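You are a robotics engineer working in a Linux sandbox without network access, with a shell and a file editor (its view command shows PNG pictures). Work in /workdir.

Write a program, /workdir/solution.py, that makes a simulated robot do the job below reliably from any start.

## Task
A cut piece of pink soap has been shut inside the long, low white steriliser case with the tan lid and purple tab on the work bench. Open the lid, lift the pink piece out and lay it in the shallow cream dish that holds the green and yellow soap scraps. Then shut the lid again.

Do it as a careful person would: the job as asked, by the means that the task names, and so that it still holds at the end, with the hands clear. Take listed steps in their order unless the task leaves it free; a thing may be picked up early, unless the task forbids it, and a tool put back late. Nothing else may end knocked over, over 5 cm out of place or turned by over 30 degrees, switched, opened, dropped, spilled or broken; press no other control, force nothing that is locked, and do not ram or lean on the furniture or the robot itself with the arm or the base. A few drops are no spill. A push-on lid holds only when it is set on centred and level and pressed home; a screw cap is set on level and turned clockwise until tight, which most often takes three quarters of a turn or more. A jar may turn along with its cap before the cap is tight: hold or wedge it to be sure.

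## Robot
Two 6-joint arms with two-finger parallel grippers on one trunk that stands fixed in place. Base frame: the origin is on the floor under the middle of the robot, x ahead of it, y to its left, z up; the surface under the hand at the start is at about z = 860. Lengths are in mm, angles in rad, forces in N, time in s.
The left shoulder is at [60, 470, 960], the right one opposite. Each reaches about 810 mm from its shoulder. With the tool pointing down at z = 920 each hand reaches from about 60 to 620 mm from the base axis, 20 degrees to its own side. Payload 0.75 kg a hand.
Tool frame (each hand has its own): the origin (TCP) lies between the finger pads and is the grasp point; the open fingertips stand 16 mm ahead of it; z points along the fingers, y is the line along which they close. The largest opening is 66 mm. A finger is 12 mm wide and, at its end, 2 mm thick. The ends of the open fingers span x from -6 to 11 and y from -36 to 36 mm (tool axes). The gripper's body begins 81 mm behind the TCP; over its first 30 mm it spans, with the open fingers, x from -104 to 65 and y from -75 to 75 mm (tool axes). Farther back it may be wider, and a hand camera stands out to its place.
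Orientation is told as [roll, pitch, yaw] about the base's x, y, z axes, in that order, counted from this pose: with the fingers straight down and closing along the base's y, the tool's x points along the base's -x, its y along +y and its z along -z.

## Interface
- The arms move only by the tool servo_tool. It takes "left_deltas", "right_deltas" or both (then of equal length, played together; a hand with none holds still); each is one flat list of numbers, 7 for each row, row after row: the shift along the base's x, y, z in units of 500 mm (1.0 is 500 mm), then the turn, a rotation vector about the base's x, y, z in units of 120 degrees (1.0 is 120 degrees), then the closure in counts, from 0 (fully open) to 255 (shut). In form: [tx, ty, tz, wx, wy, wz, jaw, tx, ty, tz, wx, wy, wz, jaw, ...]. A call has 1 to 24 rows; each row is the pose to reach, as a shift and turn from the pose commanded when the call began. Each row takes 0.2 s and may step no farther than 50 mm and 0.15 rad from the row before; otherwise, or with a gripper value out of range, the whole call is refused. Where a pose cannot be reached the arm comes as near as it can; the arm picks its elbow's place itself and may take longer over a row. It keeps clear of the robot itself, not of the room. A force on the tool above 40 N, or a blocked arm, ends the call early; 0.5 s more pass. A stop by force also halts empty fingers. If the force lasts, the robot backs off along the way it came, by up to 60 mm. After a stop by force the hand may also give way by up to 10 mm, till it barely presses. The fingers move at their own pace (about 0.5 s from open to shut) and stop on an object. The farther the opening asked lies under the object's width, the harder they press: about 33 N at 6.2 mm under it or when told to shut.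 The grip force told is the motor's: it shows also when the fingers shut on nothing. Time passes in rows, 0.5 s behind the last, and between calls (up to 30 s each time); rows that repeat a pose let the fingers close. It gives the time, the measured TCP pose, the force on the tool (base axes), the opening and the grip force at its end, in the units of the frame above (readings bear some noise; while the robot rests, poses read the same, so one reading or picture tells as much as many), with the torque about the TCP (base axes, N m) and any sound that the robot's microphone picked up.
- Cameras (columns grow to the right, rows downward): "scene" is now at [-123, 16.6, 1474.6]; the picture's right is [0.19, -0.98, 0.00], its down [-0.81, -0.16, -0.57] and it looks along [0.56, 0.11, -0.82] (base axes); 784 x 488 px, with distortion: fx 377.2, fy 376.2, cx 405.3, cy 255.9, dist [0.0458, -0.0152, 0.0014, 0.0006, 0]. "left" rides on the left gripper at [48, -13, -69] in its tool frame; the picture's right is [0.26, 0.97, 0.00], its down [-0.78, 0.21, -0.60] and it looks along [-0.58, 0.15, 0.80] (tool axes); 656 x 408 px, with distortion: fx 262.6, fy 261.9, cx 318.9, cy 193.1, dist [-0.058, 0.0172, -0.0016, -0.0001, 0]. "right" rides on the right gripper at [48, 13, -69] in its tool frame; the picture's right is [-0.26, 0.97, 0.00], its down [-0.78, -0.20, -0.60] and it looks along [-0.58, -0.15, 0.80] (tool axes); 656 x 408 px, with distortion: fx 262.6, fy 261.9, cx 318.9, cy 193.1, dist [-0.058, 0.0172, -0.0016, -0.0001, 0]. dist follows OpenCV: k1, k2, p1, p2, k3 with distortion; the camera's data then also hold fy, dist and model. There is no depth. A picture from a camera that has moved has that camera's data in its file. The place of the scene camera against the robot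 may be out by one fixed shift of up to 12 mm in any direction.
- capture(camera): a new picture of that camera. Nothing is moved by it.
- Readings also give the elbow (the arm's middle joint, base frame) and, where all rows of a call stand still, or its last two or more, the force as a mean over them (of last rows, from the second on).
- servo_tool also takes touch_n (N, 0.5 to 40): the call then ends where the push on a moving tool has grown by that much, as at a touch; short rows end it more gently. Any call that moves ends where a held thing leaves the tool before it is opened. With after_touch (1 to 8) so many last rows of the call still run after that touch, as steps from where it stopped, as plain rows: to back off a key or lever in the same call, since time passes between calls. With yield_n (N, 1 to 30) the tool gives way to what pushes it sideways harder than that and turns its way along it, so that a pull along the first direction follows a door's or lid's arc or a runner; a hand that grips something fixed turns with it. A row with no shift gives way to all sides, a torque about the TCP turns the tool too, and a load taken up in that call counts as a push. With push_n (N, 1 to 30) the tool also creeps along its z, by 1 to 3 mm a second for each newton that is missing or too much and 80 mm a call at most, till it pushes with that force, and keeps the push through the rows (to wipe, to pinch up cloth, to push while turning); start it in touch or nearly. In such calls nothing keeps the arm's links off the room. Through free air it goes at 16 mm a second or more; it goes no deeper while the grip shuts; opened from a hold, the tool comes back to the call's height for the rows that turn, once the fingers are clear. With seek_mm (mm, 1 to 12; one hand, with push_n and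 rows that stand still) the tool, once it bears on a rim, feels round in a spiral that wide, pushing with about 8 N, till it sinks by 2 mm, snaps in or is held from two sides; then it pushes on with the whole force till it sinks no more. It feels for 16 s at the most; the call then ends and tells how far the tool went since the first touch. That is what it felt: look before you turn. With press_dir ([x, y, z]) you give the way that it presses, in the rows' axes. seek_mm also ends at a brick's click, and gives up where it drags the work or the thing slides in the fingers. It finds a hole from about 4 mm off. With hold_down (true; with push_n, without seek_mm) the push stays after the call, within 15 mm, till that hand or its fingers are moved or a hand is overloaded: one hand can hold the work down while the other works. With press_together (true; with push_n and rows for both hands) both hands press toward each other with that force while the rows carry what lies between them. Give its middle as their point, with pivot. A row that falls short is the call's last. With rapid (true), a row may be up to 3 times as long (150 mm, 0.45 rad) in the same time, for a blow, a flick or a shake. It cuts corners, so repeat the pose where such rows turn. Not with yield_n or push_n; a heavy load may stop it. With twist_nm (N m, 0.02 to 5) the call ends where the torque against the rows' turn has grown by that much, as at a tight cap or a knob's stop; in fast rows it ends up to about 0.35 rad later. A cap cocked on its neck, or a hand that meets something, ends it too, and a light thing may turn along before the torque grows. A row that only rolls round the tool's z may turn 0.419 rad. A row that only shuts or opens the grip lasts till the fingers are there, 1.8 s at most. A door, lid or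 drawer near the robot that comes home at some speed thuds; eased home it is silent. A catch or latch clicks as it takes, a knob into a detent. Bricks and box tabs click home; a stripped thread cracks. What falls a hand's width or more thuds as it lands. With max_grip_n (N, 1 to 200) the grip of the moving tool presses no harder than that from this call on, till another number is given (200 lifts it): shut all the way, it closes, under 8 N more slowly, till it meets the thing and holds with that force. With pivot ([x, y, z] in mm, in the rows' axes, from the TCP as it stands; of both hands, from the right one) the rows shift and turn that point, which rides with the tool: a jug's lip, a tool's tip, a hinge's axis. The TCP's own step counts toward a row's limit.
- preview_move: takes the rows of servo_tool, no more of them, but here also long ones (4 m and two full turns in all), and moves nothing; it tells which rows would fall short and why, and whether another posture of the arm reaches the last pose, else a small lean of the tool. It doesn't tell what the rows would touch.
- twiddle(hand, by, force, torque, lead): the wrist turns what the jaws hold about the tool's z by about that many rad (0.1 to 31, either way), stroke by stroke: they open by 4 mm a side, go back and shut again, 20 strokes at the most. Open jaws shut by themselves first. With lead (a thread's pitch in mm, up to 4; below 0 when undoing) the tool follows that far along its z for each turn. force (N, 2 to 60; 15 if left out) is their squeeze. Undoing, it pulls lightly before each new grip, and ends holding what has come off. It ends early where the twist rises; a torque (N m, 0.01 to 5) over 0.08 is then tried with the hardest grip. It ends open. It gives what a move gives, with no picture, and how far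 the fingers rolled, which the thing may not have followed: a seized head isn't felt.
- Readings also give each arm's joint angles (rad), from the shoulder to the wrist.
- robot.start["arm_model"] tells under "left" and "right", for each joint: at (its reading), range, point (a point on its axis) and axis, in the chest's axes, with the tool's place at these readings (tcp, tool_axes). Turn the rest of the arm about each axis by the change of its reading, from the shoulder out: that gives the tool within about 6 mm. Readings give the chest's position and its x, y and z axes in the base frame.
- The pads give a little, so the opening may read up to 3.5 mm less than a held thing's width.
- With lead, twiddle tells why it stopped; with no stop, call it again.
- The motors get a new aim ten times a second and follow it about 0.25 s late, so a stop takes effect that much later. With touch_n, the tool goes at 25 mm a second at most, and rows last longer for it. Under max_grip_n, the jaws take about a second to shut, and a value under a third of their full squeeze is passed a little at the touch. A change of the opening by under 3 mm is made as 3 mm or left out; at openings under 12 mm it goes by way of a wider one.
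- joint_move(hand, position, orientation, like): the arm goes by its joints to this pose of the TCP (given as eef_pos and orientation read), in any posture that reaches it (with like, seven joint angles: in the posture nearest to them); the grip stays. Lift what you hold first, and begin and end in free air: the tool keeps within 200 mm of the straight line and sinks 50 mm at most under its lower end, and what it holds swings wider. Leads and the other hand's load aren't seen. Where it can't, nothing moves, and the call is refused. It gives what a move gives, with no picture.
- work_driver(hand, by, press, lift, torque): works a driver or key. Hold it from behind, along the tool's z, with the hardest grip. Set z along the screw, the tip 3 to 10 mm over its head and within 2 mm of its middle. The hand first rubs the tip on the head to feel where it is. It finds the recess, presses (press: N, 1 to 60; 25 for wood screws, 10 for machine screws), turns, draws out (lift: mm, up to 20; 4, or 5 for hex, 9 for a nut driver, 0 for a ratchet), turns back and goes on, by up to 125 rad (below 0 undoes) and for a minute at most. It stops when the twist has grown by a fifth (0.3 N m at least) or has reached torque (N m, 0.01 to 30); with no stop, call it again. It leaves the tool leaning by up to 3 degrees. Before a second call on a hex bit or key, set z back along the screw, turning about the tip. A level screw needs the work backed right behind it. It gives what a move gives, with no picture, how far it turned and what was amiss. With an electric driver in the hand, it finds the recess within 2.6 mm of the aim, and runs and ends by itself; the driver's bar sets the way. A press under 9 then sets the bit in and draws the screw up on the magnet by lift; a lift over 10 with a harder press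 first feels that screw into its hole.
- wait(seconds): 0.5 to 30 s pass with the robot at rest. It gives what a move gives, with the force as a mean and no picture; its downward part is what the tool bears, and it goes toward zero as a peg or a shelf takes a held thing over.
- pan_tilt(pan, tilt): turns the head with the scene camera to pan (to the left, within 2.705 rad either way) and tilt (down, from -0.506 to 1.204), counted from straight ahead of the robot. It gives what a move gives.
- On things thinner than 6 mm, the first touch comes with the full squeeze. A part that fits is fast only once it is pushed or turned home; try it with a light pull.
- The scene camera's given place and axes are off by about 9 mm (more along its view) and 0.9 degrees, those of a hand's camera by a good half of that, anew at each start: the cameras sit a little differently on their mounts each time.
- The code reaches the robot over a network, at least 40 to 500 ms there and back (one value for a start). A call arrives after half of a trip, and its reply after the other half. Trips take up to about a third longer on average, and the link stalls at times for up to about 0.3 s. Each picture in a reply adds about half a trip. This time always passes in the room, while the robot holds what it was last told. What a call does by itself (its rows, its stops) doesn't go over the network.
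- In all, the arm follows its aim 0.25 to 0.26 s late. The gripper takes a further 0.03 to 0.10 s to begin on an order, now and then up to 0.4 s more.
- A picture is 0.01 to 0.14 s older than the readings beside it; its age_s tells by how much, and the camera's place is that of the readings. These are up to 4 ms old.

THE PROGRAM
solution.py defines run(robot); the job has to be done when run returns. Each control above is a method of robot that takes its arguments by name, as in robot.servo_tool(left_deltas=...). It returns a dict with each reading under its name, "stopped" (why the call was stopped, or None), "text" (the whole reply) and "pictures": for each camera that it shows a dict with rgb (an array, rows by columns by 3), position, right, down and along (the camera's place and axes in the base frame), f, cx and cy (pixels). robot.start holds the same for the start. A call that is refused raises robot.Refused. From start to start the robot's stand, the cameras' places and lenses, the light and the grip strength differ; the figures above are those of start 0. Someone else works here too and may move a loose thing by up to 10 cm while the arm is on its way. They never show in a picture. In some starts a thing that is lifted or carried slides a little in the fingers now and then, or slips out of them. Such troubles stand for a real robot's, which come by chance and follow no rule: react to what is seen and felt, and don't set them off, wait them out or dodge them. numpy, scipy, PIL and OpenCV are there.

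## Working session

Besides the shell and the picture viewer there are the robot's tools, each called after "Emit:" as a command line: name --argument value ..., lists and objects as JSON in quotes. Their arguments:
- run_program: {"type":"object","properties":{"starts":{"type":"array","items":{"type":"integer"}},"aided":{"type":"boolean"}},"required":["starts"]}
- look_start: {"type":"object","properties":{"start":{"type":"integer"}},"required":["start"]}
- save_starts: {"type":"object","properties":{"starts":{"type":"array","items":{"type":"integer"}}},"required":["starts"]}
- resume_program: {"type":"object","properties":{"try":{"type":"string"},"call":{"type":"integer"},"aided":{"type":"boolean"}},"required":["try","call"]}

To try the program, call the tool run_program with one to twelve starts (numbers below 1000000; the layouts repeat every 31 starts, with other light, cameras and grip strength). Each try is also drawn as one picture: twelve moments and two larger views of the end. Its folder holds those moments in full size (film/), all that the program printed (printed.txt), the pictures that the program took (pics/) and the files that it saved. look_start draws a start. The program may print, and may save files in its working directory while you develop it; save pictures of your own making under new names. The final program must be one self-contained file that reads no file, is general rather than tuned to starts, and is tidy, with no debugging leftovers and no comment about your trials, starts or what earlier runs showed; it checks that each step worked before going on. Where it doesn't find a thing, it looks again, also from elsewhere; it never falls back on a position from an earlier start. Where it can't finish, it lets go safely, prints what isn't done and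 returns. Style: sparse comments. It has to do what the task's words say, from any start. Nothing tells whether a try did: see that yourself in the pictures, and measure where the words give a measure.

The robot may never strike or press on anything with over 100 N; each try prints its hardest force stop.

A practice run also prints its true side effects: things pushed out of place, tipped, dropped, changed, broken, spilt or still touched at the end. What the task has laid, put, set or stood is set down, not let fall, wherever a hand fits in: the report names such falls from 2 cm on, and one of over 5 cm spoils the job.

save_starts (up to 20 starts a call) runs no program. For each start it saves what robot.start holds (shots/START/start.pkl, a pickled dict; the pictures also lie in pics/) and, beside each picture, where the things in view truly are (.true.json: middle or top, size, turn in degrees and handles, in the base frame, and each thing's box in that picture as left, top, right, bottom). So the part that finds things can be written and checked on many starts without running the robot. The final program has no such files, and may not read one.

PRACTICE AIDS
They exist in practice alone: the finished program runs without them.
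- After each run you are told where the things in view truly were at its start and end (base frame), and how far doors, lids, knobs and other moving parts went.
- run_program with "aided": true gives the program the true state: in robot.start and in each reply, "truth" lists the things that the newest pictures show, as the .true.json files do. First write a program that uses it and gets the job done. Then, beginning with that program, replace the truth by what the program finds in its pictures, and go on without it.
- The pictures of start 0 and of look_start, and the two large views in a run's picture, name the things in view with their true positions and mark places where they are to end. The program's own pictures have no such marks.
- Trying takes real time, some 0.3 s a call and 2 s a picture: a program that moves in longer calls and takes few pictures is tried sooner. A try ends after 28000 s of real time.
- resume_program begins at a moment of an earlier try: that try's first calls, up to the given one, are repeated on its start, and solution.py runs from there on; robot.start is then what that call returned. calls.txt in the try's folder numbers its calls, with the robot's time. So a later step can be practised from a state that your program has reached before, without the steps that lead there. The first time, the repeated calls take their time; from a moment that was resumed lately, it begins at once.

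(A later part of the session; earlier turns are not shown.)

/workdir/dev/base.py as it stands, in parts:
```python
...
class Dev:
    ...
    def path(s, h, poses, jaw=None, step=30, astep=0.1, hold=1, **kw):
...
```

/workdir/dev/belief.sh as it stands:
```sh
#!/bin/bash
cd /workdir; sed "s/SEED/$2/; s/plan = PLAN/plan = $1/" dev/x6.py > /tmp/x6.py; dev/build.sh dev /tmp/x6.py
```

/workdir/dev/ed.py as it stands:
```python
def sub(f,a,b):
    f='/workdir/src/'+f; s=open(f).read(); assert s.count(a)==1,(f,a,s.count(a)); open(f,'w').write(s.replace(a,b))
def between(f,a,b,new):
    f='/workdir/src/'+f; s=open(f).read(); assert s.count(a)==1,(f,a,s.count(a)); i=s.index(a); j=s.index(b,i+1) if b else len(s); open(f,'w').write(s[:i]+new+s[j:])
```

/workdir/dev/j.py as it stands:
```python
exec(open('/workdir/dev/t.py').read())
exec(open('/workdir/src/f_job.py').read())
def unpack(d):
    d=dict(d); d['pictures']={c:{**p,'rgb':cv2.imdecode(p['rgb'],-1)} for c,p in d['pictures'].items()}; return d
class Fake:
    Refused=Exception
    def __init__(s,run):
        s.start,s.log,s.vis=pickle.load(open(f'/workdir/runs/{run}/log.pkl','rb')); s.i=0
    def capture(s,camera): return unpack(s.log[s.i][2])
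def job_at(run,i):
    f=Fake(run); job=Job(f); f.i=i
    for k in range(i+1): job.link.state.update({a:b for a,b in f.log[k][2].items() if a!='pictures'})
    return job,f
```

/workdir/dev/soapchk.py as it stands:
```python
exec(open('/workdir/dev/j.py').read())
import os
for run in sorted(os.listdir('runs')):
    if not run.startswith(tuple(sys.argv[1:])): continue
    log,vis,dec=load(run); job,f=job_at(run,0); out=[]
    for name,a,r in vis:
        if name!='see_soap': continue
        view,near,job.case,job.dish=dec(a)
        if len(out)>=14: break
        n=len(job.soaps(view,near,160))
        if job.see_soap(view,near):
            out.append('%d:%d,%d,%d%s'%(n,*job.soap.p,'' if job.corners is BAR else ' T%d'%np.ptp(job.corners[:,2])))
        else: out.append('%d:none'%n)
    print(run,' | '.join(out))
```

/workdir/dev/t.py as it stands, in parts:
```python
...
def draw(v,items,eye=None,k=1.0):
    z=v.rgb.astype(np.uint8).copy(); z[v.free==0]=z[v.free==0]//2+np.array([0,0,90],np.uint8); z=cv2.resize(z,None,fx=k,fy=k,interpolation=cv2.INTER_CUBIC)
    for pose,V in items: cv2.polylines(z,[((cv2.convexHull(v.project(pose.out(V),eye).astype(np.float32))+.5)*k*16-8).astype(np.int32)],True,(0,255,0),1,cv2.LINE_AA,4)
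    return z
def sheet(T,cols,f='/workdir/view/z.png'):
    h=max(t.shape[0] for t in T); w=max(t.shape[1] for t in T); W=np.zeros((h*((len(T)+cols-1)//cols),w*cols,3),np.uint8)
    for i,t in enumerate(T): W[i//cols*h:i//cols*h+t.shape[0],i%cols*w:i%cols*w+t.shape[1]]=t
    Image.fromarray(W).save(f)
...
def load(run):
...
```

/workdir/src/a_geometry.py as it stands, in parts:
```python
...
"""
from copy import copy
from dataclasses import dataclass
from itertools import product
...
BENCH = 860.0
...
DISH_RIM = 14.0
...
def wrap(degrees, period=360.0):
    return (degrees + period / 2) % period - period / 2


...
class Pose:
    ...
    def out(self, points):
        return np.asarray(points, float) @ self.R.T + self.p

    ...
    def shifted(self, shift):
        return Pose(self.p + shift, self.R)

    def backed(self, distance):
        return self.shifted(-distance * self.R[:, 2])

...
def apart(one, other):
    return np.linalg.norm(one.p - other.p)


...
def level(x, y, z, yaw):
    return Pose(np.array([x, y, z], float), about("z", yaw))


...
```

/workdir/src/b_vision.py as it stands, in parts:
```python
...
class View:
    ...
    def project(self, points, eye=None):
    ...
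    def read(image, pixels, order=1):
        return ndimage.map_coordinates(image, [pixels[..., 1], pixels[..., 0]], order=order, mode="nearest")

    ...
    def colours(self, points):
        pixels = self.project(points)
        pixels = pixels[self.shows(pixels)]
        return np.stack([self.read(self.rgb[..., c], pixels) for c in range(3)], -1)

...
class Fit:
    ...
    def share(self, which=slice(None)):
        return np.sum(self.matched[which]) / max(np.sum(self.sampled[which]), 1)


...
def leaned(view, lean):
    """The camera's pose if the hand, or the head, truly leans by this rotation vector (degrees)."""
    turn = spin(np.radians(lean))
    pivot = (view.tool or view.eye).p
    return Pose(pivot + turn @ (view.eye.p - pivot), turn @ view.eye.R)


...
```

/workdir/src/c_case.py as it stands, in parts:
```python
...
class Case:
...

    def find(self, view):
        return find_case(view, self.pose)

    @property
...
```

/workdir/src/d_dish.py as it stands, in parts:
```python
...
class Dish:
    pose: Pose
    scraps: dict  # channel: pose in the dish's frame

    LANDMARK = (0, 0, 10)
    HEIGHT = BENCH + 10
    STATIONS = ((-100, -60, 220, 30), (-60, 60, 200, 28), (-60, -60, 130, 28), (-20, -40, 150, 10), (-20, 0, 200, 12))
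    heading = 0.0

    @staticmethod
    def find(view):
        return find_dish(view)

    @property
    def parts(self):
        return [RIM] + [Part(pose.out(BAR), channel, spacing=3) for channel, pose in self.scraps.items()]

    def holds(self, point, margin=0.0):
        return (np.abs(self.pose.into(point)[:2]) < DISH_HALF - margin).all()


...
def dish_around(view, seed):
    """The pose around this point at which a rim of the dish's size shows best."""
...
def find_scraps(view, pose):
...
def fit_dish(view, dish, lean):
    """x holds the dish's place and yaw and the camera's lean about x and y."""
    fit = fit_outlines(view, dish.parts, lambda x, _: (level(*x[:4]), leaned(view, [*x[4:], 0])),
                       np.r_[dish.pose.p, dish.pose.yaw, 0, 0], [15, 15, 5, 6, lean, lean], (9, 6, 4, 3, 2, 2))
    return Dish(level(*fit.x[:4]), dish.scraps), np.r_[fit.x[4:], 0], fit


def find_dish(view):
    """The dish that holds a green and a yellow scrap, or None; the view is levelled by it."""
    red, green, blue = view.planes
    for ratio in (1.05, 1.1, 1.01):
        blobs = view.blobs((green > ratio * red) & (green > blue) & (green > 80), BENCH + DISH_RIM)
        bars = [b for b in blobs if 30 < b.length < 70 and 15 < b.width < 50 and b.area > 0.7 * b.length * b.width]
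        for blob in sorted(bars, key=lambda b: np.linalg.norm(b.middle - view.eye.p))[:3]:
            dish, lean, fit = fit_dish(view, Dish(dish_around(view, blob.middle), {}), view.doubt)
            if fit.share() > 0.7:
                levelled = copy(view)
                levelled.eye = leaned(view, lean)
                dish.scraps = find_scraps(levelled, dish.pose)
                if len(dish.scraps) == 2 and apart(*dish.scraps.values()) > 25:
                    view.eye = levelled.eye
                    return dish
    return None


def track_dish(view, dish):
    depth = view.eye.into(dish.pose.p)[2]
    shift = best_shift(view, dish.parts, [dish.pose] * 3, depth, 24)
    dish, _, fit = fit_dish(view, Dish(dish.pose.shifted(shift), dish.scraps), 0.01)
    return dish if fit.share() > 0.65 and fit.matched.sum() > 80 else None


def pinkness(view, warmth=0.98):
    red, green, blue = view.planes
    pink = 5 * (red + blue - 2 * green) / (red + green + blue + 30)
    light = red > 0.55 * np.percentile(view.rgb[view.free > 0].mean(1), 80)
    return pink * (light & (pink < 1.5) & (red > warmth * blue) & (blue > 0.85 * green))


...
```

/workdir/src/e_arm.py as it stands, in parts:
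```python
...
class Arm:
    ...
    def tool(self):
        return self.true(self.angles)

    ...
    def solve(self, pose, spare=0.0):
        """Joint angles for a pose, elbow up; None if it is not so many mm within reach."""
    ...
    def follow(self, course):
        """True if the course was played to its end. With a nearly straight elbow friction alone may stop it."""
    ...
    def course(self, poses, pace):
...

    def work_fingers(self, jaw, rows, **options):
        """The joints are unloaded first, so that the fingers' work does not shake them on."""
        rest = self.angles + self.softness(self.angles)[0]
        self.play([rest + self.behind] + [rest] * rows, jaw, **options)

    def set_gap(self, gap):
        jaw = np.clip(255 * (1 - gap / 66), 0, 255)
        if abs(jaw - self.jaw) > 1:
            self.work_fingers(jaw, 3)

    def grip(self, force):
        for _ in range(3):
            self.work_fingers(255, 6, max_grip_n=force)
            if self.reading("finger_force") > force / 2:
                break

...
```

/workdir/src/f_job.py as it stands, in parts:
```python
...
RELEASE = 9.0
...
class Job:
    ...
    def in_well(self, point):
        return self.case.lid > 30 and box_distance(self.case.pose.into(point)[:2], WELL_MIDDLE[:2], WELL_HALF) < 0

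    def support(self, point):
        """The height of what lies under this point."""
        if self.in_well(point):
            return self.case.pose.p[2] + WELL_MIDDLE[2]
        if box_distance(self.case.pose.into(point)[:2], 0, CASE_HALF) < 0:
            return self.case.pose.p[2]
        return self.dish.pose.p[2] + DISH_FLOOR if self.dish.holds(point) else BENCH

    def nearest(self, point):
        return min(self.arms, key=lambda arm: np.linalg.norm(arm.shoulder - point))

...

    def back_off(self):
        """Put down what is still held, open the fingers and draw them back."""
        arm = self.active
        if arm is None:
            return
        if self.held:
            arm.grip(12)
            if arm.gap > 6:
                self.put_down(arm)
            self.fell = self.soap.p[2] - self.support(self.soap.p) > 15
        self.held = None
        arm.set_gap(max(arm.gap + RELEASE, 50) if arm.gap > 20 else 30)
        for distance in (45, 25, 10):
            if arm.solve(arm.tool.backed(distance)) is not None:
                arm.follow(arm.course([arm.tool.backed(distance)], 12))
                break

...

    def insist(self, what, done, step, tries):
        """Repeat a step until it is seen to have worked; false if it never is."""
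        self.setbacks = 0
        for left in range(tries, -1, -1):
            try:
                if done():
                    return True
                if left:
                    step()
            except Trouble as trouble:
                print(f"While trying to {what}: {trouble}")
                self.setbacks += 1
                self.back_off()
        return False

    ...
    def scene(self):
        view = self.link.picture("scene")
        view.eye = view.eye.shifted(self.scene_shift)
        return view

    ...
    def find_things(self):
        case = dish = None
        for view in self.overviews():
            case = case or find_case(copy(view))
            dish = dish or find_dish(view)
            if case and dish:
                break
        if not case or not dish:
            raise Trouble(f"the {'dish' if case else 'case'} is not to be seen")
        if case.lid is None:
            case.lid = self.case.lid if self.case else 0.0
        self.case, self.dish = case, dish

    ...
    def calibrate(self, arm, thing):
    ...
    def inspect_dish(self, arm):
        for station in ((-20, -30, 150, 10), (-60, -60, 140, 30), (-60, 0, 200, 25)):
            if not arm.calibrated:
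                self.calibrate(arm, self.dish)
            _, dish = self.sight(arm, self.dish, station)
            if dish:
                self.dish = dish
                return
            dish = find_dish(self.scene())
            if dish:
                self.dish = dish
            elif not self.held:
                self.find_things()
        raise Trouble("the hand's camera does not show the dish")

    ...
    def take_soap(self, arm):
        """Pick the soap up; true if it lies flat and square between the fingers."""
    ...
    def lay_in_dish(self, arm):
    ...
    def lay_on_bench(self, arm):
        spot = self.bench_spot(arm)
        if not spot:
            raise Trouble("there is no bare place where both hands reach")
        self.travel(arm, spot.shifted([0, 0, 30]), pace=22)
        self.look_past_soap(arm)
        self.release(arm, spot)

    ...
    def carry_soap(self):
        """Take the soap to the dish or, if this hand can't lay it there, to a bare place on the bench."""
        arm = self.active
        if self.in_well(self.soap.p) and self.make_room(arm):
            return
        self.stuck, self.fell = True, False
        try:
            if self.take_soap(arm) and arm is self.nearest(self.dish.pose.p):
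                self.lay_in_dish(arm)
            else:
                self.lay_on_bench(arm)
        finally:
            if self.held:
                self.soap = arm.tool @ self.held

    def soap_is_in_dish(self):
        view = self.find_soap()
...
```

```bash
cd /workdir && python3 - <<'E'
import sys; sys.path.insert(0,'dev')
from ed import *
sub('d_dish.py','''def pinkness(view, warmth=0.98):
    red, green, blue = view.planes
''','''def pinkness(view, warmth=0.98):
    """How pink each pixel is. Pale pink may burn out to white, so that counts as faintly pink."""
    red, green, blue = view.planes
''')
sub('d_dish.py','''    return pink * (light & (pink < 1.5) & (red > warmth * blue) & (blue > 0.85 * green))
''','''    pink *= light & (pink < 1.5) & (red > warmth * blue) & (blue > 0.85 * green)
    return np.maximum(pink, 0.1 * (view.planes.min(0) > 235))
''')
between('f_job.py','    def back_off(self):','    def insist(','''    def headroom(self):
        return self.soap.out(self.corners)[:, 2].min() - self.support(self.soap.p)

    def still_holds(self, arm):
        if self.held:
            self.soap = arm.tool @ self.held
            arm.grip(12)
            if arm.gap < 6:
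                self.held, self.fell = None, self.headroom() > 15
        return bool(self.held)

    def back_off(self):
        """Put down what is still held, open the fingers and draw them back."""
        arm = self.active
        if arm is None:
            return
        if self.still_holds(arm) and self.headroom() > 15 and not self.in_well(self.soap.p):
            with suppress(Trouble):
                return self.lay_on_bench(arm)
        if self.still_holds(arm):
            arm.try_move(arm.tool.shifted([0, 0, 1 - self.headroom()]))
            self.soap, self.held = arm.tool @ self.held, None
        arm.set_gap(max(arm.gap + RELEASE, 50) if arm.gap > 20 else 30)
        arm.try_move(*(arm.tool.backed(distance) for distance in (45, 25, 10)))

''')
E
sed -n '/def headroom/,/def insist/p' src/f_job.py | tail -12; cat dev/ed.py
```

```text
        if arm is None:
            return
        if self.still_holds(arm) and self.headroom() > 15 and not self.in_well(self.soap.p):
            with suppress(Trouble):
                return self.lay_on_bench(arm)
        if self.still_holds(arm):
            arm.try_move(arm.tool.shifted([0, 0, 1 - self.headroom()]))
            self.soap, self.held = arm.tool @ self.held, None
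        arm.set_gap(max(arm.gap + RELEASE, 50) if arm.gap > 20 else 30)
        arm.try_move(*(arm.tool.backed(distance) for distance in (45, 25, 10)))

    def insist(self, what, done, step, tries):
def sub(f,a,b):
    f='/workdir/src/'+f; s=open(f).read(); assert s.count(a)==1,(f,a,s.count(a)); open(f,'w').write(s.replace(a,b))
def between(f,a,b,new):
    f='/workdir/src/'+f; s=open(f).read(); assert s.count(a)==1,(f,a,s.count(a)); i=s.index(a); j=s.index(b,i+1) if b else len(s); open(f,'w').write(s[:i]+new+s[j:])
```

```bash
cd /workdir && python3 - <<'E'
import sys; sys.path.insert(0,'dev')
from ed import *
sub('a_geometry.py','from copy import copy\n','from contextlib import suppress\nfrom copy import copy\n')
sub('f_job.py','arm.try_move(arm.tool.shifted','arm.ease_to(arm.tool.shifted')
sub('f_job.py','arm.try_move(*(','arm.ease_to(*(')
sub('e_arm.py','''    def work_fingers(self''','''    def ease_to(self, *choices):
        """Go slowly to the first of these poses that is in reach, or as far as the arm gets."""
        pose = next((pose for pose in choices if self.solve(pose) is not None), None)
        if pose:
            self.follow(self.course([pose], 11))

    def work_fingers(self''')
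sub('f_job.py','''        try:
            if self.take_soap(arm) and arm is self.nearest(self.dish.pose.p):
                self.lay_in_dish(arm)
            else:
                self.lay_on_bench(arm)
        finally:
            if self.held:
                self.soap = arm.tool @ self.held
''','''        if self.take_soap(arm) and arm is self.nearest(self.dish.pose.p):
            self.lay_in_dish(arm)
        else:
            self.lay_on_bench(arm)
''')
sub('f_job.py','''        for station in ((-20, -30, 150, 10), (-60, -60, 140, 30), (-60, 0, 200, 25)):
            if not arm.calibrated:''','''        aside = ((-70, 150 * arm.sign, 190, 18), (-20, -150 * arm.sign, 210, 18))  # clear of soap in the hand
        for station in aside * 2 if self.held else ((-20, -30, 150, 10), (-60, -60, 140, 30), (-60, 0, 200, 25)):
            if not arm.calibrated:''')
E
grep -n "def inspect_dish" -A20 src/f_job.py; python3 dev/soapchk.py 024_start4 022_start36 021_start21
dev/belief.sh "{('open_lid',1):'case',('take_soap',2):'soap',('lay_in_dish',1):'dish',('shut_lid',1):'case'}" a
```

```text
259:    def inspect_dish(self, arm):
260-        aside = ((-70, 150 * arm.sign, 190, 18), (-20, -150 * arm.sign, 210, 18))  # clear of soap in the hand
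261-        for station in aside * 2 if self.held else ((-20, -30, 150, 10), (-60, -60, 140, 30), (-60, 0, 200, 25)):
262-            if not arm.calibrated:
263-                self.calibrate(arm, self.dish)
264-            _, dish = self.sight(arm, self.dish, station)
265-            if dish:
266-                self.dish = dish
267-                return
268-            dish = find_dish(self.scene())
269-            if dish:
270-                self.dish = dish
271-            elif not self.held:
272-                self.find_things()
273-        raise Trouble("the hand's camera does not show the dish")
274-
275-    def soaps(self, view, near, radius):
276-        """Pink patches around a place, each once, at the height of what they would lie on."""
277-        deck, found = self.case.pose.p[2], []
278-        for bar in pink_bars(view, (deck, deck + WELL_MIDDLE[2], self.dish.pose.p[2] + DISH_FLOOR, BENCH)):
279-            fresh = all(apart(bar, other) > 5 for other in found)
021_start21 3:488,102,877 | 2:485,101,877 | 3:485,100,877 | 3:485,100,880 | 3:483,99,877 | 1:479,40,879 T48 | 3:479,40,880 T48 | 1:479,41,880 T48 | 2:none | 2:463,37,881 T30 | 3:479,40,880 T48 | 2:479,39,878 T48 | 1:479,41,878 T48 | 1:479,42,879 T48
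022_start36 1:485,102,876 | 1:483,101,876 | 1:330,0,859 | 1:330,0,858 | 1:422,-124,859
024_start4 3:429,51,876 | 1:428,50,876 | 2:277,6,861 | 1:277,6,861 | 1:276,5,864 | 3:276,7,864 | 1:276,7,862 | 2:305,-194,865 T25 | 2:305,-194,866 T23 | 2:304,-195,865 T23 | 1:none | 1:301,-196,866 | 4:305,-194,867 | 1:303,-197,863
1567 solution.py
```

Emit:
run_program --starts '[4,3]' --aided true

```text
start 4: the program ran to its end; ended at 438 s after 219 calls; force stops 0; side effects: none; picture: runs/025_start4/film.png
truly, at the start (base frame, mm): uv steriliser lid middle [430.0, 50.0, 939.0], turned to -0.0 degrees (shut 0.0, open 105.0); soap scrap dish middle [370.0, -220.0, 867.0], turned 90.0 degrees; uv steriliser start button middle [357.0, -25.0, 934.0], slid to -0.0 (shut 0.0, open 3.0); uv steriliser box middle [416.0, 50.0, 897.0], turned -90.0 degrees; soap scrap middle [370.0, -220.0, 868.0], turned -93.0 degrees; soap scrap middle [367.0, -270.0, 868.0], turned -85.0 degrees; uv steriliser box cord middle [530.0, 25.0, 877.0]; rechargeable battery middle [570.0, -105.0, 870.0], turned -174.0 degrees; rechargeable battery middle [570.0, -150.0, 870.0], turned -177.0 degrees; battery tray middle [570.0, -150.0, 868.0], turned -90.0 degrees; rechargeable battery middle [570.0, -195.0, 870.0], turned -180.0 degrees; reading glasses middle [550.0, 250.0, 868.0], turned 98.0 degrees; battery middle [540.0, -305.0, 867.0], turned 95.0 degrees; link bracelet middle [610.0, 115.0, 865.0], turned 90.0 degrees
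truly, at the end (base frame, mm): uv steriliser lid middle [429.0, 50.0, 939.0], turned to -0.0 degrees (shut 0.0, open 105.0); soap scrap middle [370.0, -171.0, 868.0], turned 90.0 degrees; soap scrap dish middle [370.0, -220.0, 867.0], turned 90.0 degrees; soap scrap middle [367.0, -270.0, 868.0], turned -85.0 degrees; soap scrap middle [370.0, -220.0, 868.0], turned -93.0 degrees; nine-volt battery middle [550.0, 410.0, 868.0], turned -100.0 degrees; spent battery box middle [550.0, -490.0, 882.0], turned -94.0 degrees; battery middle [540.0, -305.0, 867.0], turned 95.0 degrees; smoke detector test button middle [559.0, 559.0, 896.0], slid to -0.0 (shut 0.0, open 3.0); reading glasses middle [550.0, 250.0, 868.0], turned 98.0 degrees; smoke detector middle [588.0, 554.0, 878.0], turned -100.0 degrees; smoke detector battery flap middle [608.0, 550.0, 899.0], turned to -0.0 degrees (shut 0.0, open 110.0); bench inner right top drawer middle [425.0, -440.0, 706.0], slid to 0.0 (shut 0.0, open 347.0); uv steriliser start button middle [357.0, -26.0, 934.0], slid to -0.0 (shut 0.0, open 3.0); rechargeable battery middle [570.0, -195.0, 870.0], turned -180.0 degrees
truly, parts that move: uv steriliser lid turns from 0 (shut) to 105 (open) degrees: -0 at the start, -0 to 79.6 on the way, -0 at the end; uv steriliser start button slides from 0 (shut) to 3 (open) mm: -0 at the start, -0 to -0 on the way, -0 at the end; smoke detector test button slides from 0 (shut) to 3 (open) mm: -0 at the start, -0 to -0 on the way, -0 at the end; smoke detector battery flap turns from 0 (shut) to 110 (open) degrees: -0 at the start, -0 to -0 on the way, -0 at the end; bench inner right top drawer slides from 0 (shut) to 347 (open) mm: 0 at the start, 0 to 0 on the way, 0 at the end; bench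 far left top drawer slides from 0 (shut) to 347 (open) mm: 0 at the start, 0 to 0 on the way, 0 at the end; ultrasonic cleaner start button slides from 0 (shut) to 3 (open) mm: -0 at the start, -0 to -0 on the way, -0 at the end; bench inner left top drawer slides from 0 (shut) to 347 (open) mm: 0 at the start, 0 to 0 on the way, 0 at the end
BELIEF open_lid case 20 -62
BELIEF take_soap soap -43 -35
BELIEF lay_in_dish dish -7 -77
While trying to lay the pink soap in the dish: the hand's camera does not show the dish
BELIEF shut_lid case 11 67

start 3: the program ran to its end; ended at 195 s after 95 calls; force stops 0; side effects: none; picture: runs/025_start3/film.png
truly, at the start (base frame, mm): uv steriliser lid middle [430.0, 100.0, 939.0], turned to -0.0 degrees (shut 0.0, open 105.0); soap scrap dish middle [370.0, -170.0, 867.0], turned 90.0 degrees; uv steriliser start button middle [357.0, 25.0, 934.0], slid to -0.0 (shut 0.0, open 3.0); uv steriliser box middle [416.0, 100.0, 897.0], turned -90.0 degrees; soap scrap middle [370.0, -170.0, 868.0], turned -93.0 degrees; soap scrap middle [367.0, -220.0, 868.0], turned -85.0 degrees; uv steriliser box cord middle [530.0, 75.0, 877.0]; rechargeable battery middle [570.0, -100.0, 870.0], turned -177.0 degrees; rechargeable battery middle [570.0, -55.0, 870.0], turned -174.0 degrees; rechargeable battery middle [570.0, -145.0, 870.0], turned -180.0 degrees; battery tray middle [570.0, -100.0, 868.0], turned -90.0 degrees; battery middle [540.0, -255.0, 867.0], turned 95.0 degrees; reading glasses middle [550.0, 300.0, 868.0], turned 98.0 degrees
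truly, at the end (base frame, mm): uv steriliser lid middle [430.0, 100.0, 939.0], turned to -0.0 degrees (shut 0.0, open 105.0); soap scrap middle [369.0, -122.0, 868.0], turned 89.0 degrees; soap scrap dish middle [370.0, -170.0, 867.0], turned 90.0 degrees; soap scrap middle [367.0, -220.0, 868.0], turned -85.0 degrees; spent battery box middle [550.0, -440.0, 882.0], turned -94.0 degrees; soap scrap middle [370.0, -170.0, 868.0], turned -93.0 degrees; nine-volt battery middle [550.0, 460.0, 868.0], turned -100.0 degrees; reading glasses middle [550.0, 300.0, 868.0], turned 98.0 degrees; battery middle [540.0, -255.0, 867.0], turned 95.0 degrees; smoke detector test button middle [559.0, 609.0, 896.0], slid to -0.0 (shut 0.0, open 3.0); uv steriliser box middle [416.0, 100.0, 897.0], turned -90.0 degrees; smoke detector middle [588.0, 604.0, 878.0], turned -100.0 degrees; smoke detector battery flap middle [608.0, 600.0, 899.0], turned to -0.0 degrees (shut 0.0, open 110.0); ultrasonic cleaner start button middle [675.0, 302.0, 980.0], slid to -0.0 (shut 0.0, open 3.0); bench inner right top drawer middle [425.0, -390.0, 706.0], slid to 0.0 (shut 0.0, open 347.0); uv steriliser start button middle [357.0, 24.0, 934.0], slid to -0.0 (shut 0.0, open 3.0)
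truly, parts that move: uv steriliser lid turns from 0 (shut) to 105 (open) degrees: -0 at the start, -0 to 84.4 on the way, -0 at the end; uv steriliser start button slides from 0 (shut) to 3 (open) mm: -0 at the start, -0 to -0 on the way, -0 at the end; smoke detector test button slides from 0 (shut) to 3 (open) mm: -0 at the start, -0 to -0 on the way, -0 at the end; ultrasonic cleaner start button slides from 0 (shut) to 3 (open) mm: -0 at the start, -0 to -0 on the way, -0 at the end; smoke detector battery flap turns from 0 (shut) to 110 (open) degrees: -0 at the start, -0 to -0 on the way, -0 at the end; bench inner right top drawer slides from 0 (shut) to 347 (open) mm: 0 at the start, 0 to 0 on the way, 0 at the end; bench inner left top drawer slides from 0 (shut) to 347 (open) mm: 0 at the start, 0 to 0 on the way, 0 at the end; battery test button slides from 0 (shut) to 3 (open) mm: -0 at the start, -0 to -0 on the way, -0 at the end
BELIEF open_lid case -26 68
BELIEF take_soap soap -46 -35
BELIEF lay_in_dish dish -54 -47
BELIEF shut_lid case 80 45
```

```bash
cd /workdir; grep -n -E "find_dish|track_dish|see_soap|TRUE soap scrap \[|take_soap|release|calibrate" runs/025_start4/trace.txt | cut -c1-170 | head -90
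```

```text
6:[3 ]   find_dish Dish([ 348.7 -193.8  867.3] y91.2 t0.0)
18:[13 ] calibrate left [ 0.6 -0.3  0.5 -1.5 -0.6 -0.2] shift [-0.3 -1.2  2.4] lean [ 0.7 -1.4 -0.8]
34:[28 ]    TRUE soap scrap [430.0, 50.0, 883.0] 90.0 0
42:[29 ] see_soap True [430.1  50.9 876.2] y0.3 t0.0
47:[32 ] see_soap True [428.5  50.  876.9] y-0.1 t0.0
53:[36 88.2] take_soap [-4.5  0.  19.8] y-0.0 t14.1 29.5
54:[37 ]    TRUE soap scrap [431.0, 48.0, 952.0] 91.0 10
56:[39 ]    TRUE soap scrap [281.0, 8.0, 897.0] 90.0 2
60:[42 101.0] release [279.6  10.1 880.4] y0.0 t14.1 soap [280.8  10.3 863.1] y0.2 t2.5
63:[46 ]    TRUE soap scrap [282.0, 8.0, 865.0] 90.0 0
64:[46 ]   find_dish None
66:[48 ]   find_dish None
68:[50 ]   find_dish None
70:[52 ]   find_dish Dish([ 364.  -218.1  857.5] y89.9 t0.0)
72:[54 ]   find_dish None
73:[54 ] calibrate right [0. 0. 0. 0. 0. 0.] shift [-0. -0.  0.] lean [ 0. -0.  0.]
75:[56 ]   find_dish Dish([ 367.6 -217.6  858.5] y89.7 t0.0)
80:[58 ] see_soap True [274.7   7.4 862.7] y0.1 t0.0
85:[61 ] see_soap True [277.7   4.3 855.5] y179.0 t0.0
91:[63 ] see_soap True [278.3   4.2 857.8] y179.5 t0.0
95:[66 151.9] take_soap [ 4.9  0.  19.6] y0.0 t10.3 29.3
99:[69 ]   track_dish None
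102:[71 ]   find_dish None
105:[73 ]   find_dish None
108:[75 ]   find_dish None
111:[77 ]   find_dish None
114:[79 ]   find_dish None
115:[79 ] calibrate right [0. 0. 0. 0. 0. 0.] shift [-0. -0.  0.] lean [ 0. -0. -0.]
118:[81 ]   find_dish None
119:[82 ]   find_dish Dish([ 348.  -193.5  867.4] y91.3 t0.0)
122:[84 ]   find_dish None
124:[86 ]    TRUE soap scrap [305.0, -131.0, 1062.0] 91.0 15
126:[86 ]   find_dish None
129:[88 ]   find_dish None
132:[90 ]   find_dish None
135:[92 ]   find_dish None
136:[92 ] calibrate right [0. 0. 0. 0. 0. 0.] shift [-0. -0.  0.] lean [ 0.  0. -0.]
138:[94 ]    TRUE soap scrap [343.0, -41.0, 1066.0] 89.0 1
140:[94 ]   find_dish None
141:[95 ]   find_dish Dish([ 349.5 -194.3  867. ] y91.3 t0.0)
144:[97 ]   find_dish None
146:[99 ]    TRUE soap scrap [307.0, -131.0, 1060.0] 91.0 9
148:[99 ]   find_dish None
151:[101 ]   find_dish None
154:[103 ]   find_dish None
157:[105 ]   find_dish None
158:[105 ] calibrate right [0. 0. 0. 0. 0. 0.] shift [-0. -0.  0.] lean [-0. -0.  0.]
161:[107 ]   find_dish None
162:[108 ]   find_dish Dish([ 349.2 -194.2  867.1] y91.3 t0.0)
165:[110 ]   find_dish None
168:[112 ]   find_dish None
171:[114 ]   find_dish None
174:[116 ]   find_dish None
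177:[118 ]   find_dish None
178:[118 ] calibrate right [0. 0. 0. 0. 0. 0.] shift [ 0. -0.  0.] lean [ 0. -0. -0.]
180:[120 ]    TRUE soap scrap [342.0, -41.0, 1065.0] 90.0 1
182:[120 ]   find_dish None
183:[121 ]   find_dish Dish([ 349.1 -194.1  867.1] y91.3 t0.0)
184:[123 ]    TRUE soap scrap [342.0, -40.0, 1065.0] 90.0 1
186:[125 ]    TRUE soap scrap [282.0, -35.0, 898.0] 91.0 3
190:[128 260.9] release [268.8 -40.  879.6] y-0.0 t16.5 soap [280.2 -40.6 859.9] y0.1 t2.2
192:[131 ]    TRUE soap scrap [282.0, -37.0, 865.0] 91.0 0
193:[131 ]   find_dish None
195:[133 ]   find_dish None
197:[135 ]   find_dish None
199:[137 ]   find_dish None
201:[139 ]   find_dish Dish([ 361.3 -221.7  857.4] y90.3 t0.0)
202:[139 ] calibrate right [0. 0. 0. 0. 0. 0.] shift [-0. -0. -0.] lean [-0. -0.  0.]
204:[141 ]   find_dish None
205:[142 ]   find_dish Dish([ 349.7 -194.3  867.1] y91.3 t0.0)
207:[144 ]   find_dish None
209:[146 ]   find_dish None
211:[148 ]   find_dish None
213:[150 ]   find_dish Dish([ 364.2 -217.7  857.4] y89.8 t0.0)
215:[152 ]   find_dish None
216:[152 ] calibrate right [0. 0. 0. 0. 0. 0.] shift [-0. -0. -0.] lean [ 0. -0.  0.]
218:[154 ]   find_dish None
219:[155 ]   find_dish Dish([ 355.4 -195.8  865.1] y91.2 t0.0)
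221:[157 ]   find_dish None
223:[159 ]   find_dish Dish([ 362.6 -226.7  857.6] y90.2 t0.0)
225:[161 ]   find_dish None
227:[163 ]   find_dish None
229:[165 ]   find_dish Dish([ 363.9 -216.8  858.1] y90.2 t0.0)
230:[165 ] calibrate right [0. 0. 0. 0. 0. 0.] shift [-0. -0.  0.] lean [ 0. -0.  0.]
232:[167 ]   find_dish Dish([ 360.  -222.6  854.5] y89.8 t0.0)
237:[169 ] see_soap True [274.5 -37.8 863.9] y1.2 t0.0
243:[172 ] see_soap True [276.4 -40.8 863.3] y0.6 t0.0
247:[175 343.5] take_soap [ 3.7  0.  18.4] y0.0 t10.2 29.5
251:[178 ]   track_dish Dish([ 365.4 -220.9  855.9] y88.7 t0.0)
254:[181 358.6] release [ 355.7 -172.8  882.2] y-1.3 t13.2 soap [ 367.7 -173.   861.3] y-1.3 t0.2
```

```bash
cd /workdir && cat > /tmp/q.py <<'E'
exec(open('/workdir/dev/j.py').read())
run='025_start4'
log,vis,dec=load(run); ims=[]
for name,a,r in vis:
    if name=='find_dish':
        view=dec(a)[0]
        if view.index+1 in (46,48,50,54,131,133):
            view.doubt=3.0
            ims.append(draw(view,[])); red,green,blue=view.planes
            for ratio in (1.05,1.1,1.01):
                blobs = view.blobs((green > ratio * red) & (green > blue) & (green > 80), BENCH + DISH_RIM)
                bars = [b for b in blobs if b.area>200]
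                print(view.index+1,ratio,[(b.middle.round(),round(b.length),round(b.width),round(b.area/b.length/b.width,2)) for b in bars])
                for blob in bars[:1]:
                    dish, lean, fit = fit_dish(view, Dish(dish_around(view, blob.middle), {}), view.doubt)
                    lv=copy(view); lv.eye=leaned(view,lean)
                    print('     ',dish.pose.p,fit.share(),list(find_scraps(lv,dish.pose)))
sheet(ims,3)
E
python3 /tmp/q.py
```

```text
46 1.05 [(array([ 351., -224.,  874.]), 46, 29, 0.83)]
      [ 358.1 -217.3  855.2] 1.0 ['green']
46 1.1 [(array([ 346., -232.,  874.]), 47, 22, 0.25)]
      [ 358.  -217.4  855.1] 1.0 ['green']
46 1.01 [(array([115., -73., 874.]), 170, 71, 0.37), (array([ 352., -223.,  874.]), 49, 31, 0.89)]
      [ 141.4 -102.4  859.7] 0.2345679012345679 []
48 1.05 [(array([ 355., -220.,  874.]), 45, 30, 0.92)]
      [ 361.6 -227.5  857.8] 1.0 ['green']
48 1.1 [(array([ 354., -220.,  874.]), 42, 28, 0.18)]
      [ 361.6 -227.3  857.6] 1.0 ['green']
48 1.01 [(array([133.,  -6., 874.]), 33, 11, 0.59), (array([144.,  30., 874.]), 104, 61, 0.46), (array([166., -32., 874.]), 44, 30, 0.24), (array([ 356., -220.,  874.]), 49, 32, 0.92)]
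      [140.7 -26.6 860.1] 0.344 []
50 1.05 [(array([ 352., -233.,  874.]), 49, 22, 0.2)]
      [ 361.6 -222.2  853.6] 0.9950738916256158 []
50 1.1 []
50 1.01 [(array([ 352., -233.,  874.]), 51, 24, 0.28)]
      [ 361.6 -222.1  853.6] 1.0 []
54 1.05 [(array([ 360., -216.,  874.]), 48, 30, 0.87)]
      [ 365.7 -217.4  857.8] 1.0 ['green']
54 1.1 [(array([ 359., -217.,  874.]), 44, 28, 0.73)]
      [ 365.7 -217.7  857.8] 1.0 ['green']
54 1.01 [(array([-86., 130., 874.]), 59, 28, 0.21), (array([ 360., -216.,  874.]), 49, 32, 0.92)]
      [-99.9 120.2 860. ] 0.0 []
131 1.05 [(array([ 351., -223.,  874.]), 46, 30, 0.9)]
      [ 358.1 -216.7  855.2] 0.993103448275862 ['green']
131 1.1 [(array([ 351., -224.,  874.]), 44, 27, 0.82)]
      [ 358.1 -217.   855.2] 1.0 ['green']
131 1.01 [(array([107., -83., 874.]), 192, 76, 0.34), (array([ 352., -223.,  874.]), 48, 32, 0.91)]
      [ 87.8 -70.5 860.1] 0.2054794520547945 []
133 1.05 [(array([ 355., -219.,  874.]), 46, 30, 0.91)]
      [ 361.8 -226.9  857.8] 1.0 ['green']
133 1.1 [(array([ 355., -219.,  874.]), 43, 28, 0.68)]
      [ 361.7 -226.9  857.8] 1.0 ['green']
133 1.01 [(array([150.,  21., 874.]), 102, 74, 0.4), (array([177., -36., 874.]), 27, 20, 0.4), (array([ 356., -219.,  874.]), 49, 31, 0.92)]
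      [134.1  29.  860.1] 0.13414634146341464 []
```

View /workdir/view/z.png

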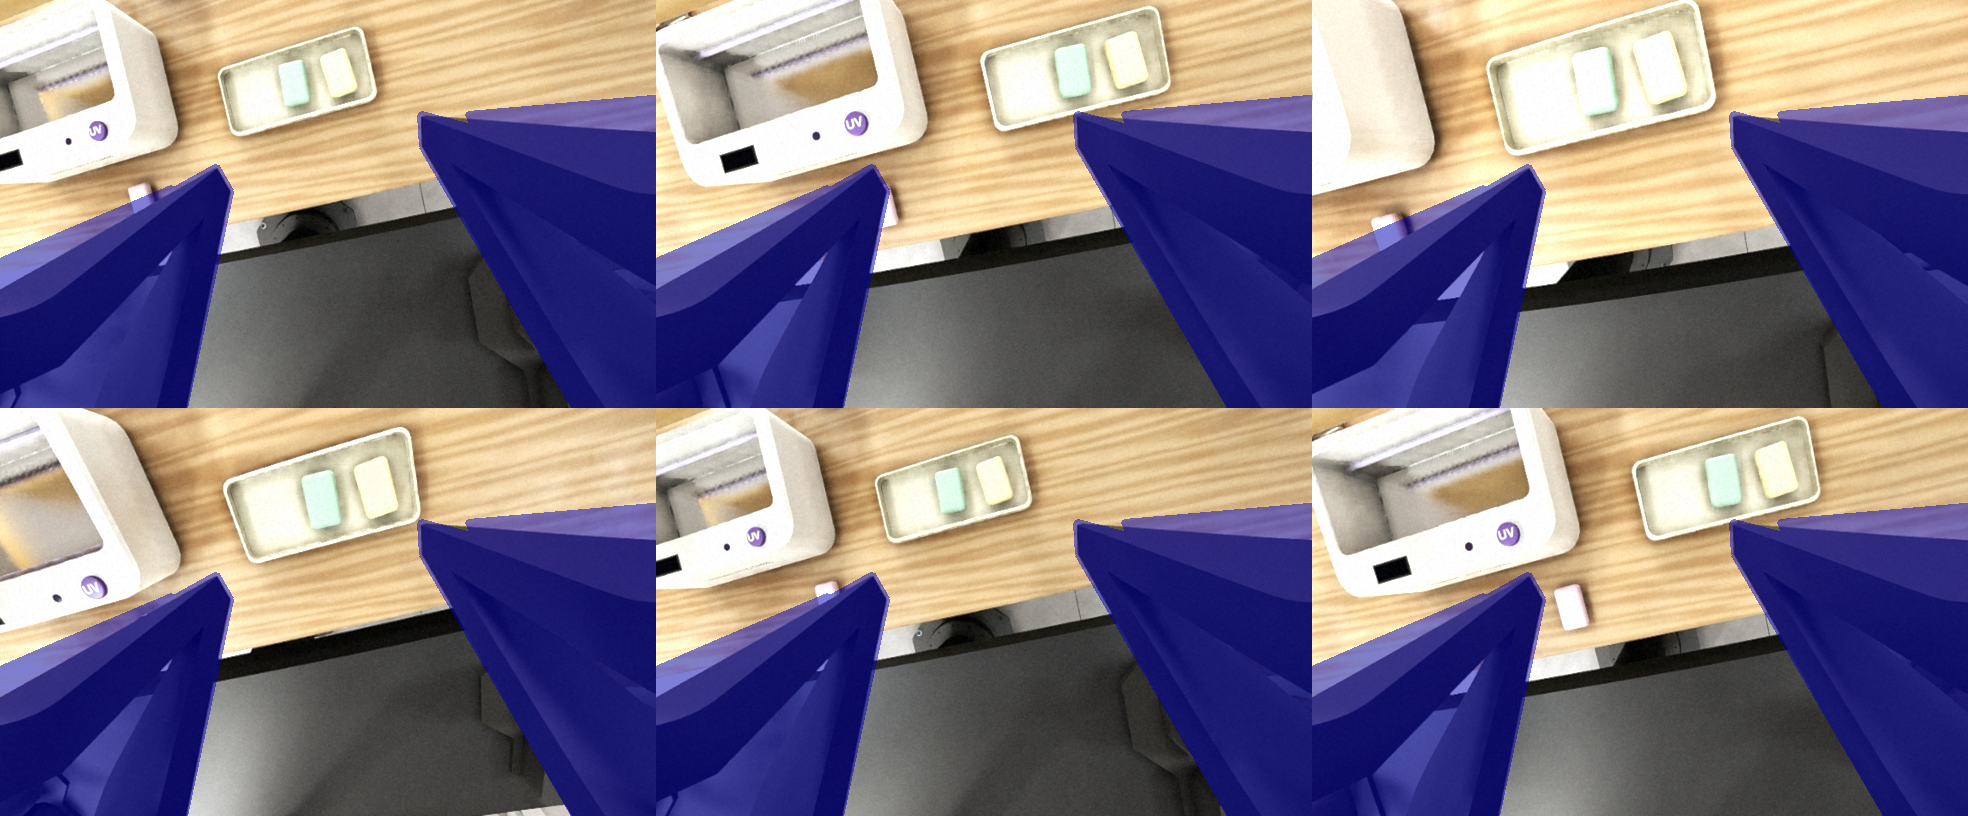

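```bash
cd /workdir && python3 - <<'E'
import sys; sys.path.insert(0,'dev')
from ed import *
between('d_dish.py','def find_dish(view):','def track_dish(','''def green_bars(view):
    red, green, blue = view.planes
    for ratio in (1.05, 1.1, 1.01):
        blobs = view.blobs((green > ratio * red) & (green > blue) & (green > 80), BENCH + DISH_RIM)
        bars = [b for b in blobs if 30 < b.length < 70 and 15 < b.width < 50 and b.area > 0.7 * b.length * b.width]
        yield from sorted((bar.middle for bar in bars), key=lambda middle: np.linalg.norm(middle - view.eye.p))[:3]


def find_dish(view, known=None):
    """The dish that holds a green and a yellow scrap, or None; the view is levelled by it.

    A dish that is known already may be told by its rim alone, since the scraps burn out in bright pictures.
    """
    nearby = [known.pose.out([0, y, 0]) for y in (0, -36, 36, -72, 72)] if known else []
    for seed in [*green_bars(view), *nearby]:
        pose = dish_around(view, seed)
        if known and abs(wrap(pose.yaw - known.pose.yaw)) > 90:
            pose = pose @ level(0, 0, 0, 180)
        dish, lean, fit = fit_dish(view, Dish(pose, {}), view.doubt)
        if fit.share() > 0.7:
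            levelled = copy(view)
            levelled.eye = leaned(view, lean)
            same = known and fit.share() > 0.9 and fit.matched[0] > 70 and apart(dish.pose, known.pose) < 135
            dish.scraps = {**(known.scraps if same else {}), **find_scraps(levelled, dish.pose)}
            if len(dish.scraps) == 2 and apart(*dish.scraps.values()) > 25:
                view.eye = levelled.eye
                return dish
    return None


''')
sub('d_dish.py','''    @staticmethod
    def find(view):
        return find_dish(view)
''','''    def find(self, view):
        return find_dish(view, self)
''')
sub('f_job.py','''            dish = dish or find_dish(view)''','''            dish = dish or find_dish(view, self.dish)''')
sub('f_job.py','''            dish = find_dish(self.scene())''','''            dish = self.dish.find(self.scene())''')
sub('f_job.py','''            if not arm.calibrated:
                self.calibrate(arm, self.dish)''','''            if not arm.calibrated and not self.held:
                self.calibrate(arm, self.dish)''')
E
cat > dev/dishchk.py <<'E'
exec(open('/workdir/dev/j.py').read())
import os
for run in sorted(os.listdir('runs')):
    if not run.startswith(tuple(sys.argv[1:])): continue
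    log,vis,dec=load(run); known=None; out=[]
    for name,a,r in vis:
        if name!='find_dish': continue
        view=dec(a)[0]; view.doubt=.7 if view.cam=='scene' else 3.
        d=find_dish(view,known)
        if known is None: known=d
        old=dec(r)
        out.append(('' if old else '*')+('%d,%d[%s]'%(*d.pose.p[:2],' '.join('%d,%d'%tuple(s.p[:2].round()) for _,s in sorted(d.scraps.items()))) if d else 'none'))
        if len(out)>=int(os.environ.get('N',8)): break
    print(run,' | '.join(out))
E
N=40 python3 dev/dishchk.py 025_start4; python3 dev/dishchk.py 022 018
```

```text
025_start4 348,-193[0,-2 -51,1] | *358,-217[0,-2 -51,1] | *361,-227[0,-1 -51,1] | *361,-221[0,-2 -51,1] | 364,-218[0,0 -50,2] | *365,-217[0,0 -51,1] | 367,-217[0,0 -50,2] | *357,-217[1,-2 -51,1] | *none | *367,-222[2,-1 -51,1] | *367,-220[1,0 -51,1] | *362,-213[0,0 -51,1] | *366,-219[2,-1 -51,1] | 348,-193[0,-2 -51,1] | *361,-218[0,-2 -51,1] | *363,-224[-1,-1 -51,1] | *362,-221[0,-2 -51,1] | *365,-217[0,-2 -50,2] | *363,-217[0,-2 -51,1] | *366,-218[-2,0 -51,1] | 349,-194[0,-2 -51,1] | *361,-218[0,-2 -51,1] | *363,-223[-1,-1 -51,1] | *363,-222[0,-2 -51,1] | *364,-217[0,-2 -50,2] | *364,-216[0,-2 -51,2] | *362,-219[2,-1 -51,1] | 349,-194[0,-2 -51,1] | *361,-217[0,-2 -51,1] | *363,-223[-1,-1 -51,1] | *363,-222[0,-2 -51,1] | *365,-218[0,-2 -51,1] | *363,-216[0,-2 -51,1] | *366,-218[-2,0 -51,1] | 349,-194[0,-2 -51,1] | *358,-216[0,-2 -51,1] | *361,-226[0,-1 -51,1] | *362,-221[0,-2 -51,1] | *363,-218[0,0 -51,1] | 361,-221[0,0 -50,2]
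018_start12 335,-159[0,-1 -51,1] | 361,-161[0,-1 -49,1] | 364,-167[0,-1 -51,2] | 366,-164[1,-1 -50,2] | 371,-165[0,0 -50,3] | 374,-164[0,0 -50,3] | 367,-166[0,0 -50,3]
018_start13 370,-210[-1,-2 -51,2] | 365,-215[1,-1 -50,5] | 371,-222[0,-1 -51,2] | 367,-217[1,-1 -50,4] | 370,-219[0,0 -50,6] | 373,-221[0,0 -50,3] | 374,-218[0,0 -50,6]
018_start14 428,-190[-1,-2 -51,1] | 416,-168[0,-1 -50,2] | 419,-175[0,-1 -51,2] | 419,-170[1,-1 -50,2] | 420,-170[0,0 -50,3] | 422,-172[0,0 -50,3] | 422,-169[0,0 -50,3]
018_start15 372,-183[1,-1 -50,1] | 368,-173[0,-2 -49,1] | 367,-179[0,-1 -50,2] | 372,-173[1,-1 -49,2] | 372,-171[0,0 -50,3] | 373,-172[0,0 -50,3] | 376,-170[0,0 -50,3]
018_start16 372,-210[-2,-1 -51,2] | 370,-220[1,-1 -49,1] | 374,-226[0,-1 -50,2] | 372,-219[1,-1 -49,2] | 372,-220[0,0 -50,3] | 376,-224[0,0 -50,3] | 379,-220[0,0 -50,3]
018_start17 415,-166[-1,-1 -50,2] | 407,-156[1,-2 -49,1] | 420,-161[0,-1 -51,2] | 412,-158[1,-1 -50,2] | 418,-162[0,0 -50,3] | 426,-163[0,0 -50,3] | 417,-163[0,0 -50,3]
022_start1038 381,-171[-1,-1 -51,3] | 367,-173[0,-1 -50,2] | 369,-179[0,-1 -50,2] | 372,-174[1,-1 -50,2] | 372,-171[0,0 -50,3] | 374,-174[0,0 -50,3] | 376,-170[0,0 -50,3]
022_start137 365,-212[-1,-2 -51,2] | 365,-217[1,-1 -49,2] | 372,-222[0,-1 -50,2] | 367,-217[1,-1 -49,2] | 368,-218[0,0 -50,3] | 372,-222[0,0 -50,3] | 375,-216[0,0 -50,3]
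022_start34 365,-171[-2,-2 -52,2] | 362,-167[0,-1 -50,3] | 365,-172[0,-1 -50,2] | 367,-168[1,-1 -50,2] | 369,-167[0,0 -50,3] | 371,-167[0,0 -50,3] | 369,-167[0,0 -50,3]
022_start35 *none | *none | *none | *none | 369,-212[-2,0 -52,3] | 358,-215[0,-1 -50,5] | 362,-227[0,-1 -51,2] | 365,-222[1,-1 -50,5]
022_start36 425,-169[-4,-2 -56,1] | 406,-166[0,-1 -49,1] | 418,-172[0,-1 -50,2] | 414,-169[1,-1 -49,2] | 415,-167[0,0 -50,3] | 417,-168[0,0 -50,3] | 420,-167[0,0 -50,3]
022_start5039 410,-148[-1,-2 -50,0] | 407,-153[1,-2 -50,4] | 418,-163[0,-1 -51,4] | 411,-157[1,-1 -50,2] | 418,-161[0,-1 -50,6] | 426,-162[0,0 -50,6] | 418,-163[0,0 -50,2]
```

```bash
cd /workdir && cat > /tmp/q.py <<'E'
exec(open('/workdir/dev/j.py').read())
run='022_start35'
log,vis,dec=load(run); ims=[]
for name,a,r in vis:
    if name=='find_dish' and len(ims)<4:
        view=dec(a)[0]
        c=view.project(np.array([370,-220,865.])).astype(int)
        ims.append(cv2.resize(view.rgb[max(c[1]-50,0):c[1]+50,c[0]-70:c[0]+70].astype(np.uint8),None,fx=3,fy=3))
        red,green,blue=view.planes
        print(view.colours(np.array([[370,-220,873.],[367,-270,873],[370,-170,863],[290,-170,860]])))
        for seed in green_bars(view):
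            dish, lean, fit = fit_dish(view, Dish(dish_around(view, seed), {}), view.doubt)
            lv=copy(view); lv.eye=leaned(view,lean)
            print('     ',seed,dish.pose.p,fit.share(),list(find_scraps(lv,dish.pose)))
sheet(ims,4)
E
python3 /tmp/q.py; ls dev
```

```text
[[246.4 254.8 251.5]
 [253.2 252.3 234.9]
 [255.  245.2 220.6]
 [197.2 151.7 104.6]]
      [ 749.2 -541.9  874. ] [ 802.5 -521.8  860.1] 0.5833333333333334 ['green']
      [826.6  23.7 874. ] [801.1  65.6 859.9] 0.62 []
      [ 749.2 -541.9  874. ] [ 802.5 -521.8  860.1] 0.5833333333333334 ['green']
      [ 353.2 -209.9  874. ] [ 359.7 -210.7  860.1] 0.9871794871794872 ['green']
      [ 749.2 -541.9  874. ] [ 802.5 -521.8  860.1] 0.5833333333333334 ['green']
[[248.8 254.9 252. ]
 [253.  253.  246.2]
 [254.1 246.2 225.5]
 [203.3 156.4 107.5]]
      [ 753.  -549.5  874. ] [ 807.3 -528.7  860.1] 0.603448275862069 ['green']
      [ 529.6 1473.9  874. ] [ 489.7 1539.6  860.4] 1.0 []
      [ 753.  -549.5  874. ] [ 807.3 -528.7  860.1] 0.603448275862069 ['green']
      [ 354.4 -212.9  874. ] [ 358.9 -213.1  860.2] 0.9555555555555556 []
      [ 753.  -549.5  874. ] [ 807.3 -528.7  860.1] 0.603448275862069 ['green']
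      [ 528. 1472.  874.] [ 489.8 1538.5  860.4] 1.0 []
[[229.4 241.6 222.6]
 [230.  219.9 188. ]
 [251.8 239.3 216.7]
 [191.3 144.4  95.4]]
      [ 352.5 -206.1  874. ] [ 357.1 -206.5  860. ] 0.9305555555555556 ['green']
[[245.  254.1 246.9]
 [255.  255.  236.5]
 [255.  246.4 223.7]
 [199.6 153.5 107.3]]
      [ 353. -209.  874.] [ 360.2 -209.8  859.9] 0.9868421052631579 ['green']
ba0.py
ba1.py
base.py
belief.sh
build.sh
calls.py
dishchk.py
drop.sh
e1.py
e2.py
e3.py
e4.py
ed.py
finger.py
fric.py
j.py
kin.py
lead.py
mont.py
mounts.pkl
pnp.py
pnp_012_start1.pkl
pnp_012_start2.pkl
pnp_012_start3.pkl
pnp_012_start4.pkl
reach.py
replay.py
sag.py
sight_012_start1.pkl
sight_012_start2.pkl
sight_012_start3.pkl
sight_012_start4.pkl
slack.py
soapchk.py
soapcol.py
t.py
t1.py
t10.py
t11.py
t12.py
t13.py
t2.py
t3.py
t4.py
t5.py
t6.py
t7.py
t8.py
t9.py
tau.py
tau2.py
tau3.py
tau4.py
wrap.py
x1.py
x2.py
x3.py
x4.py
x5.py
x6.py
zoom.py
```

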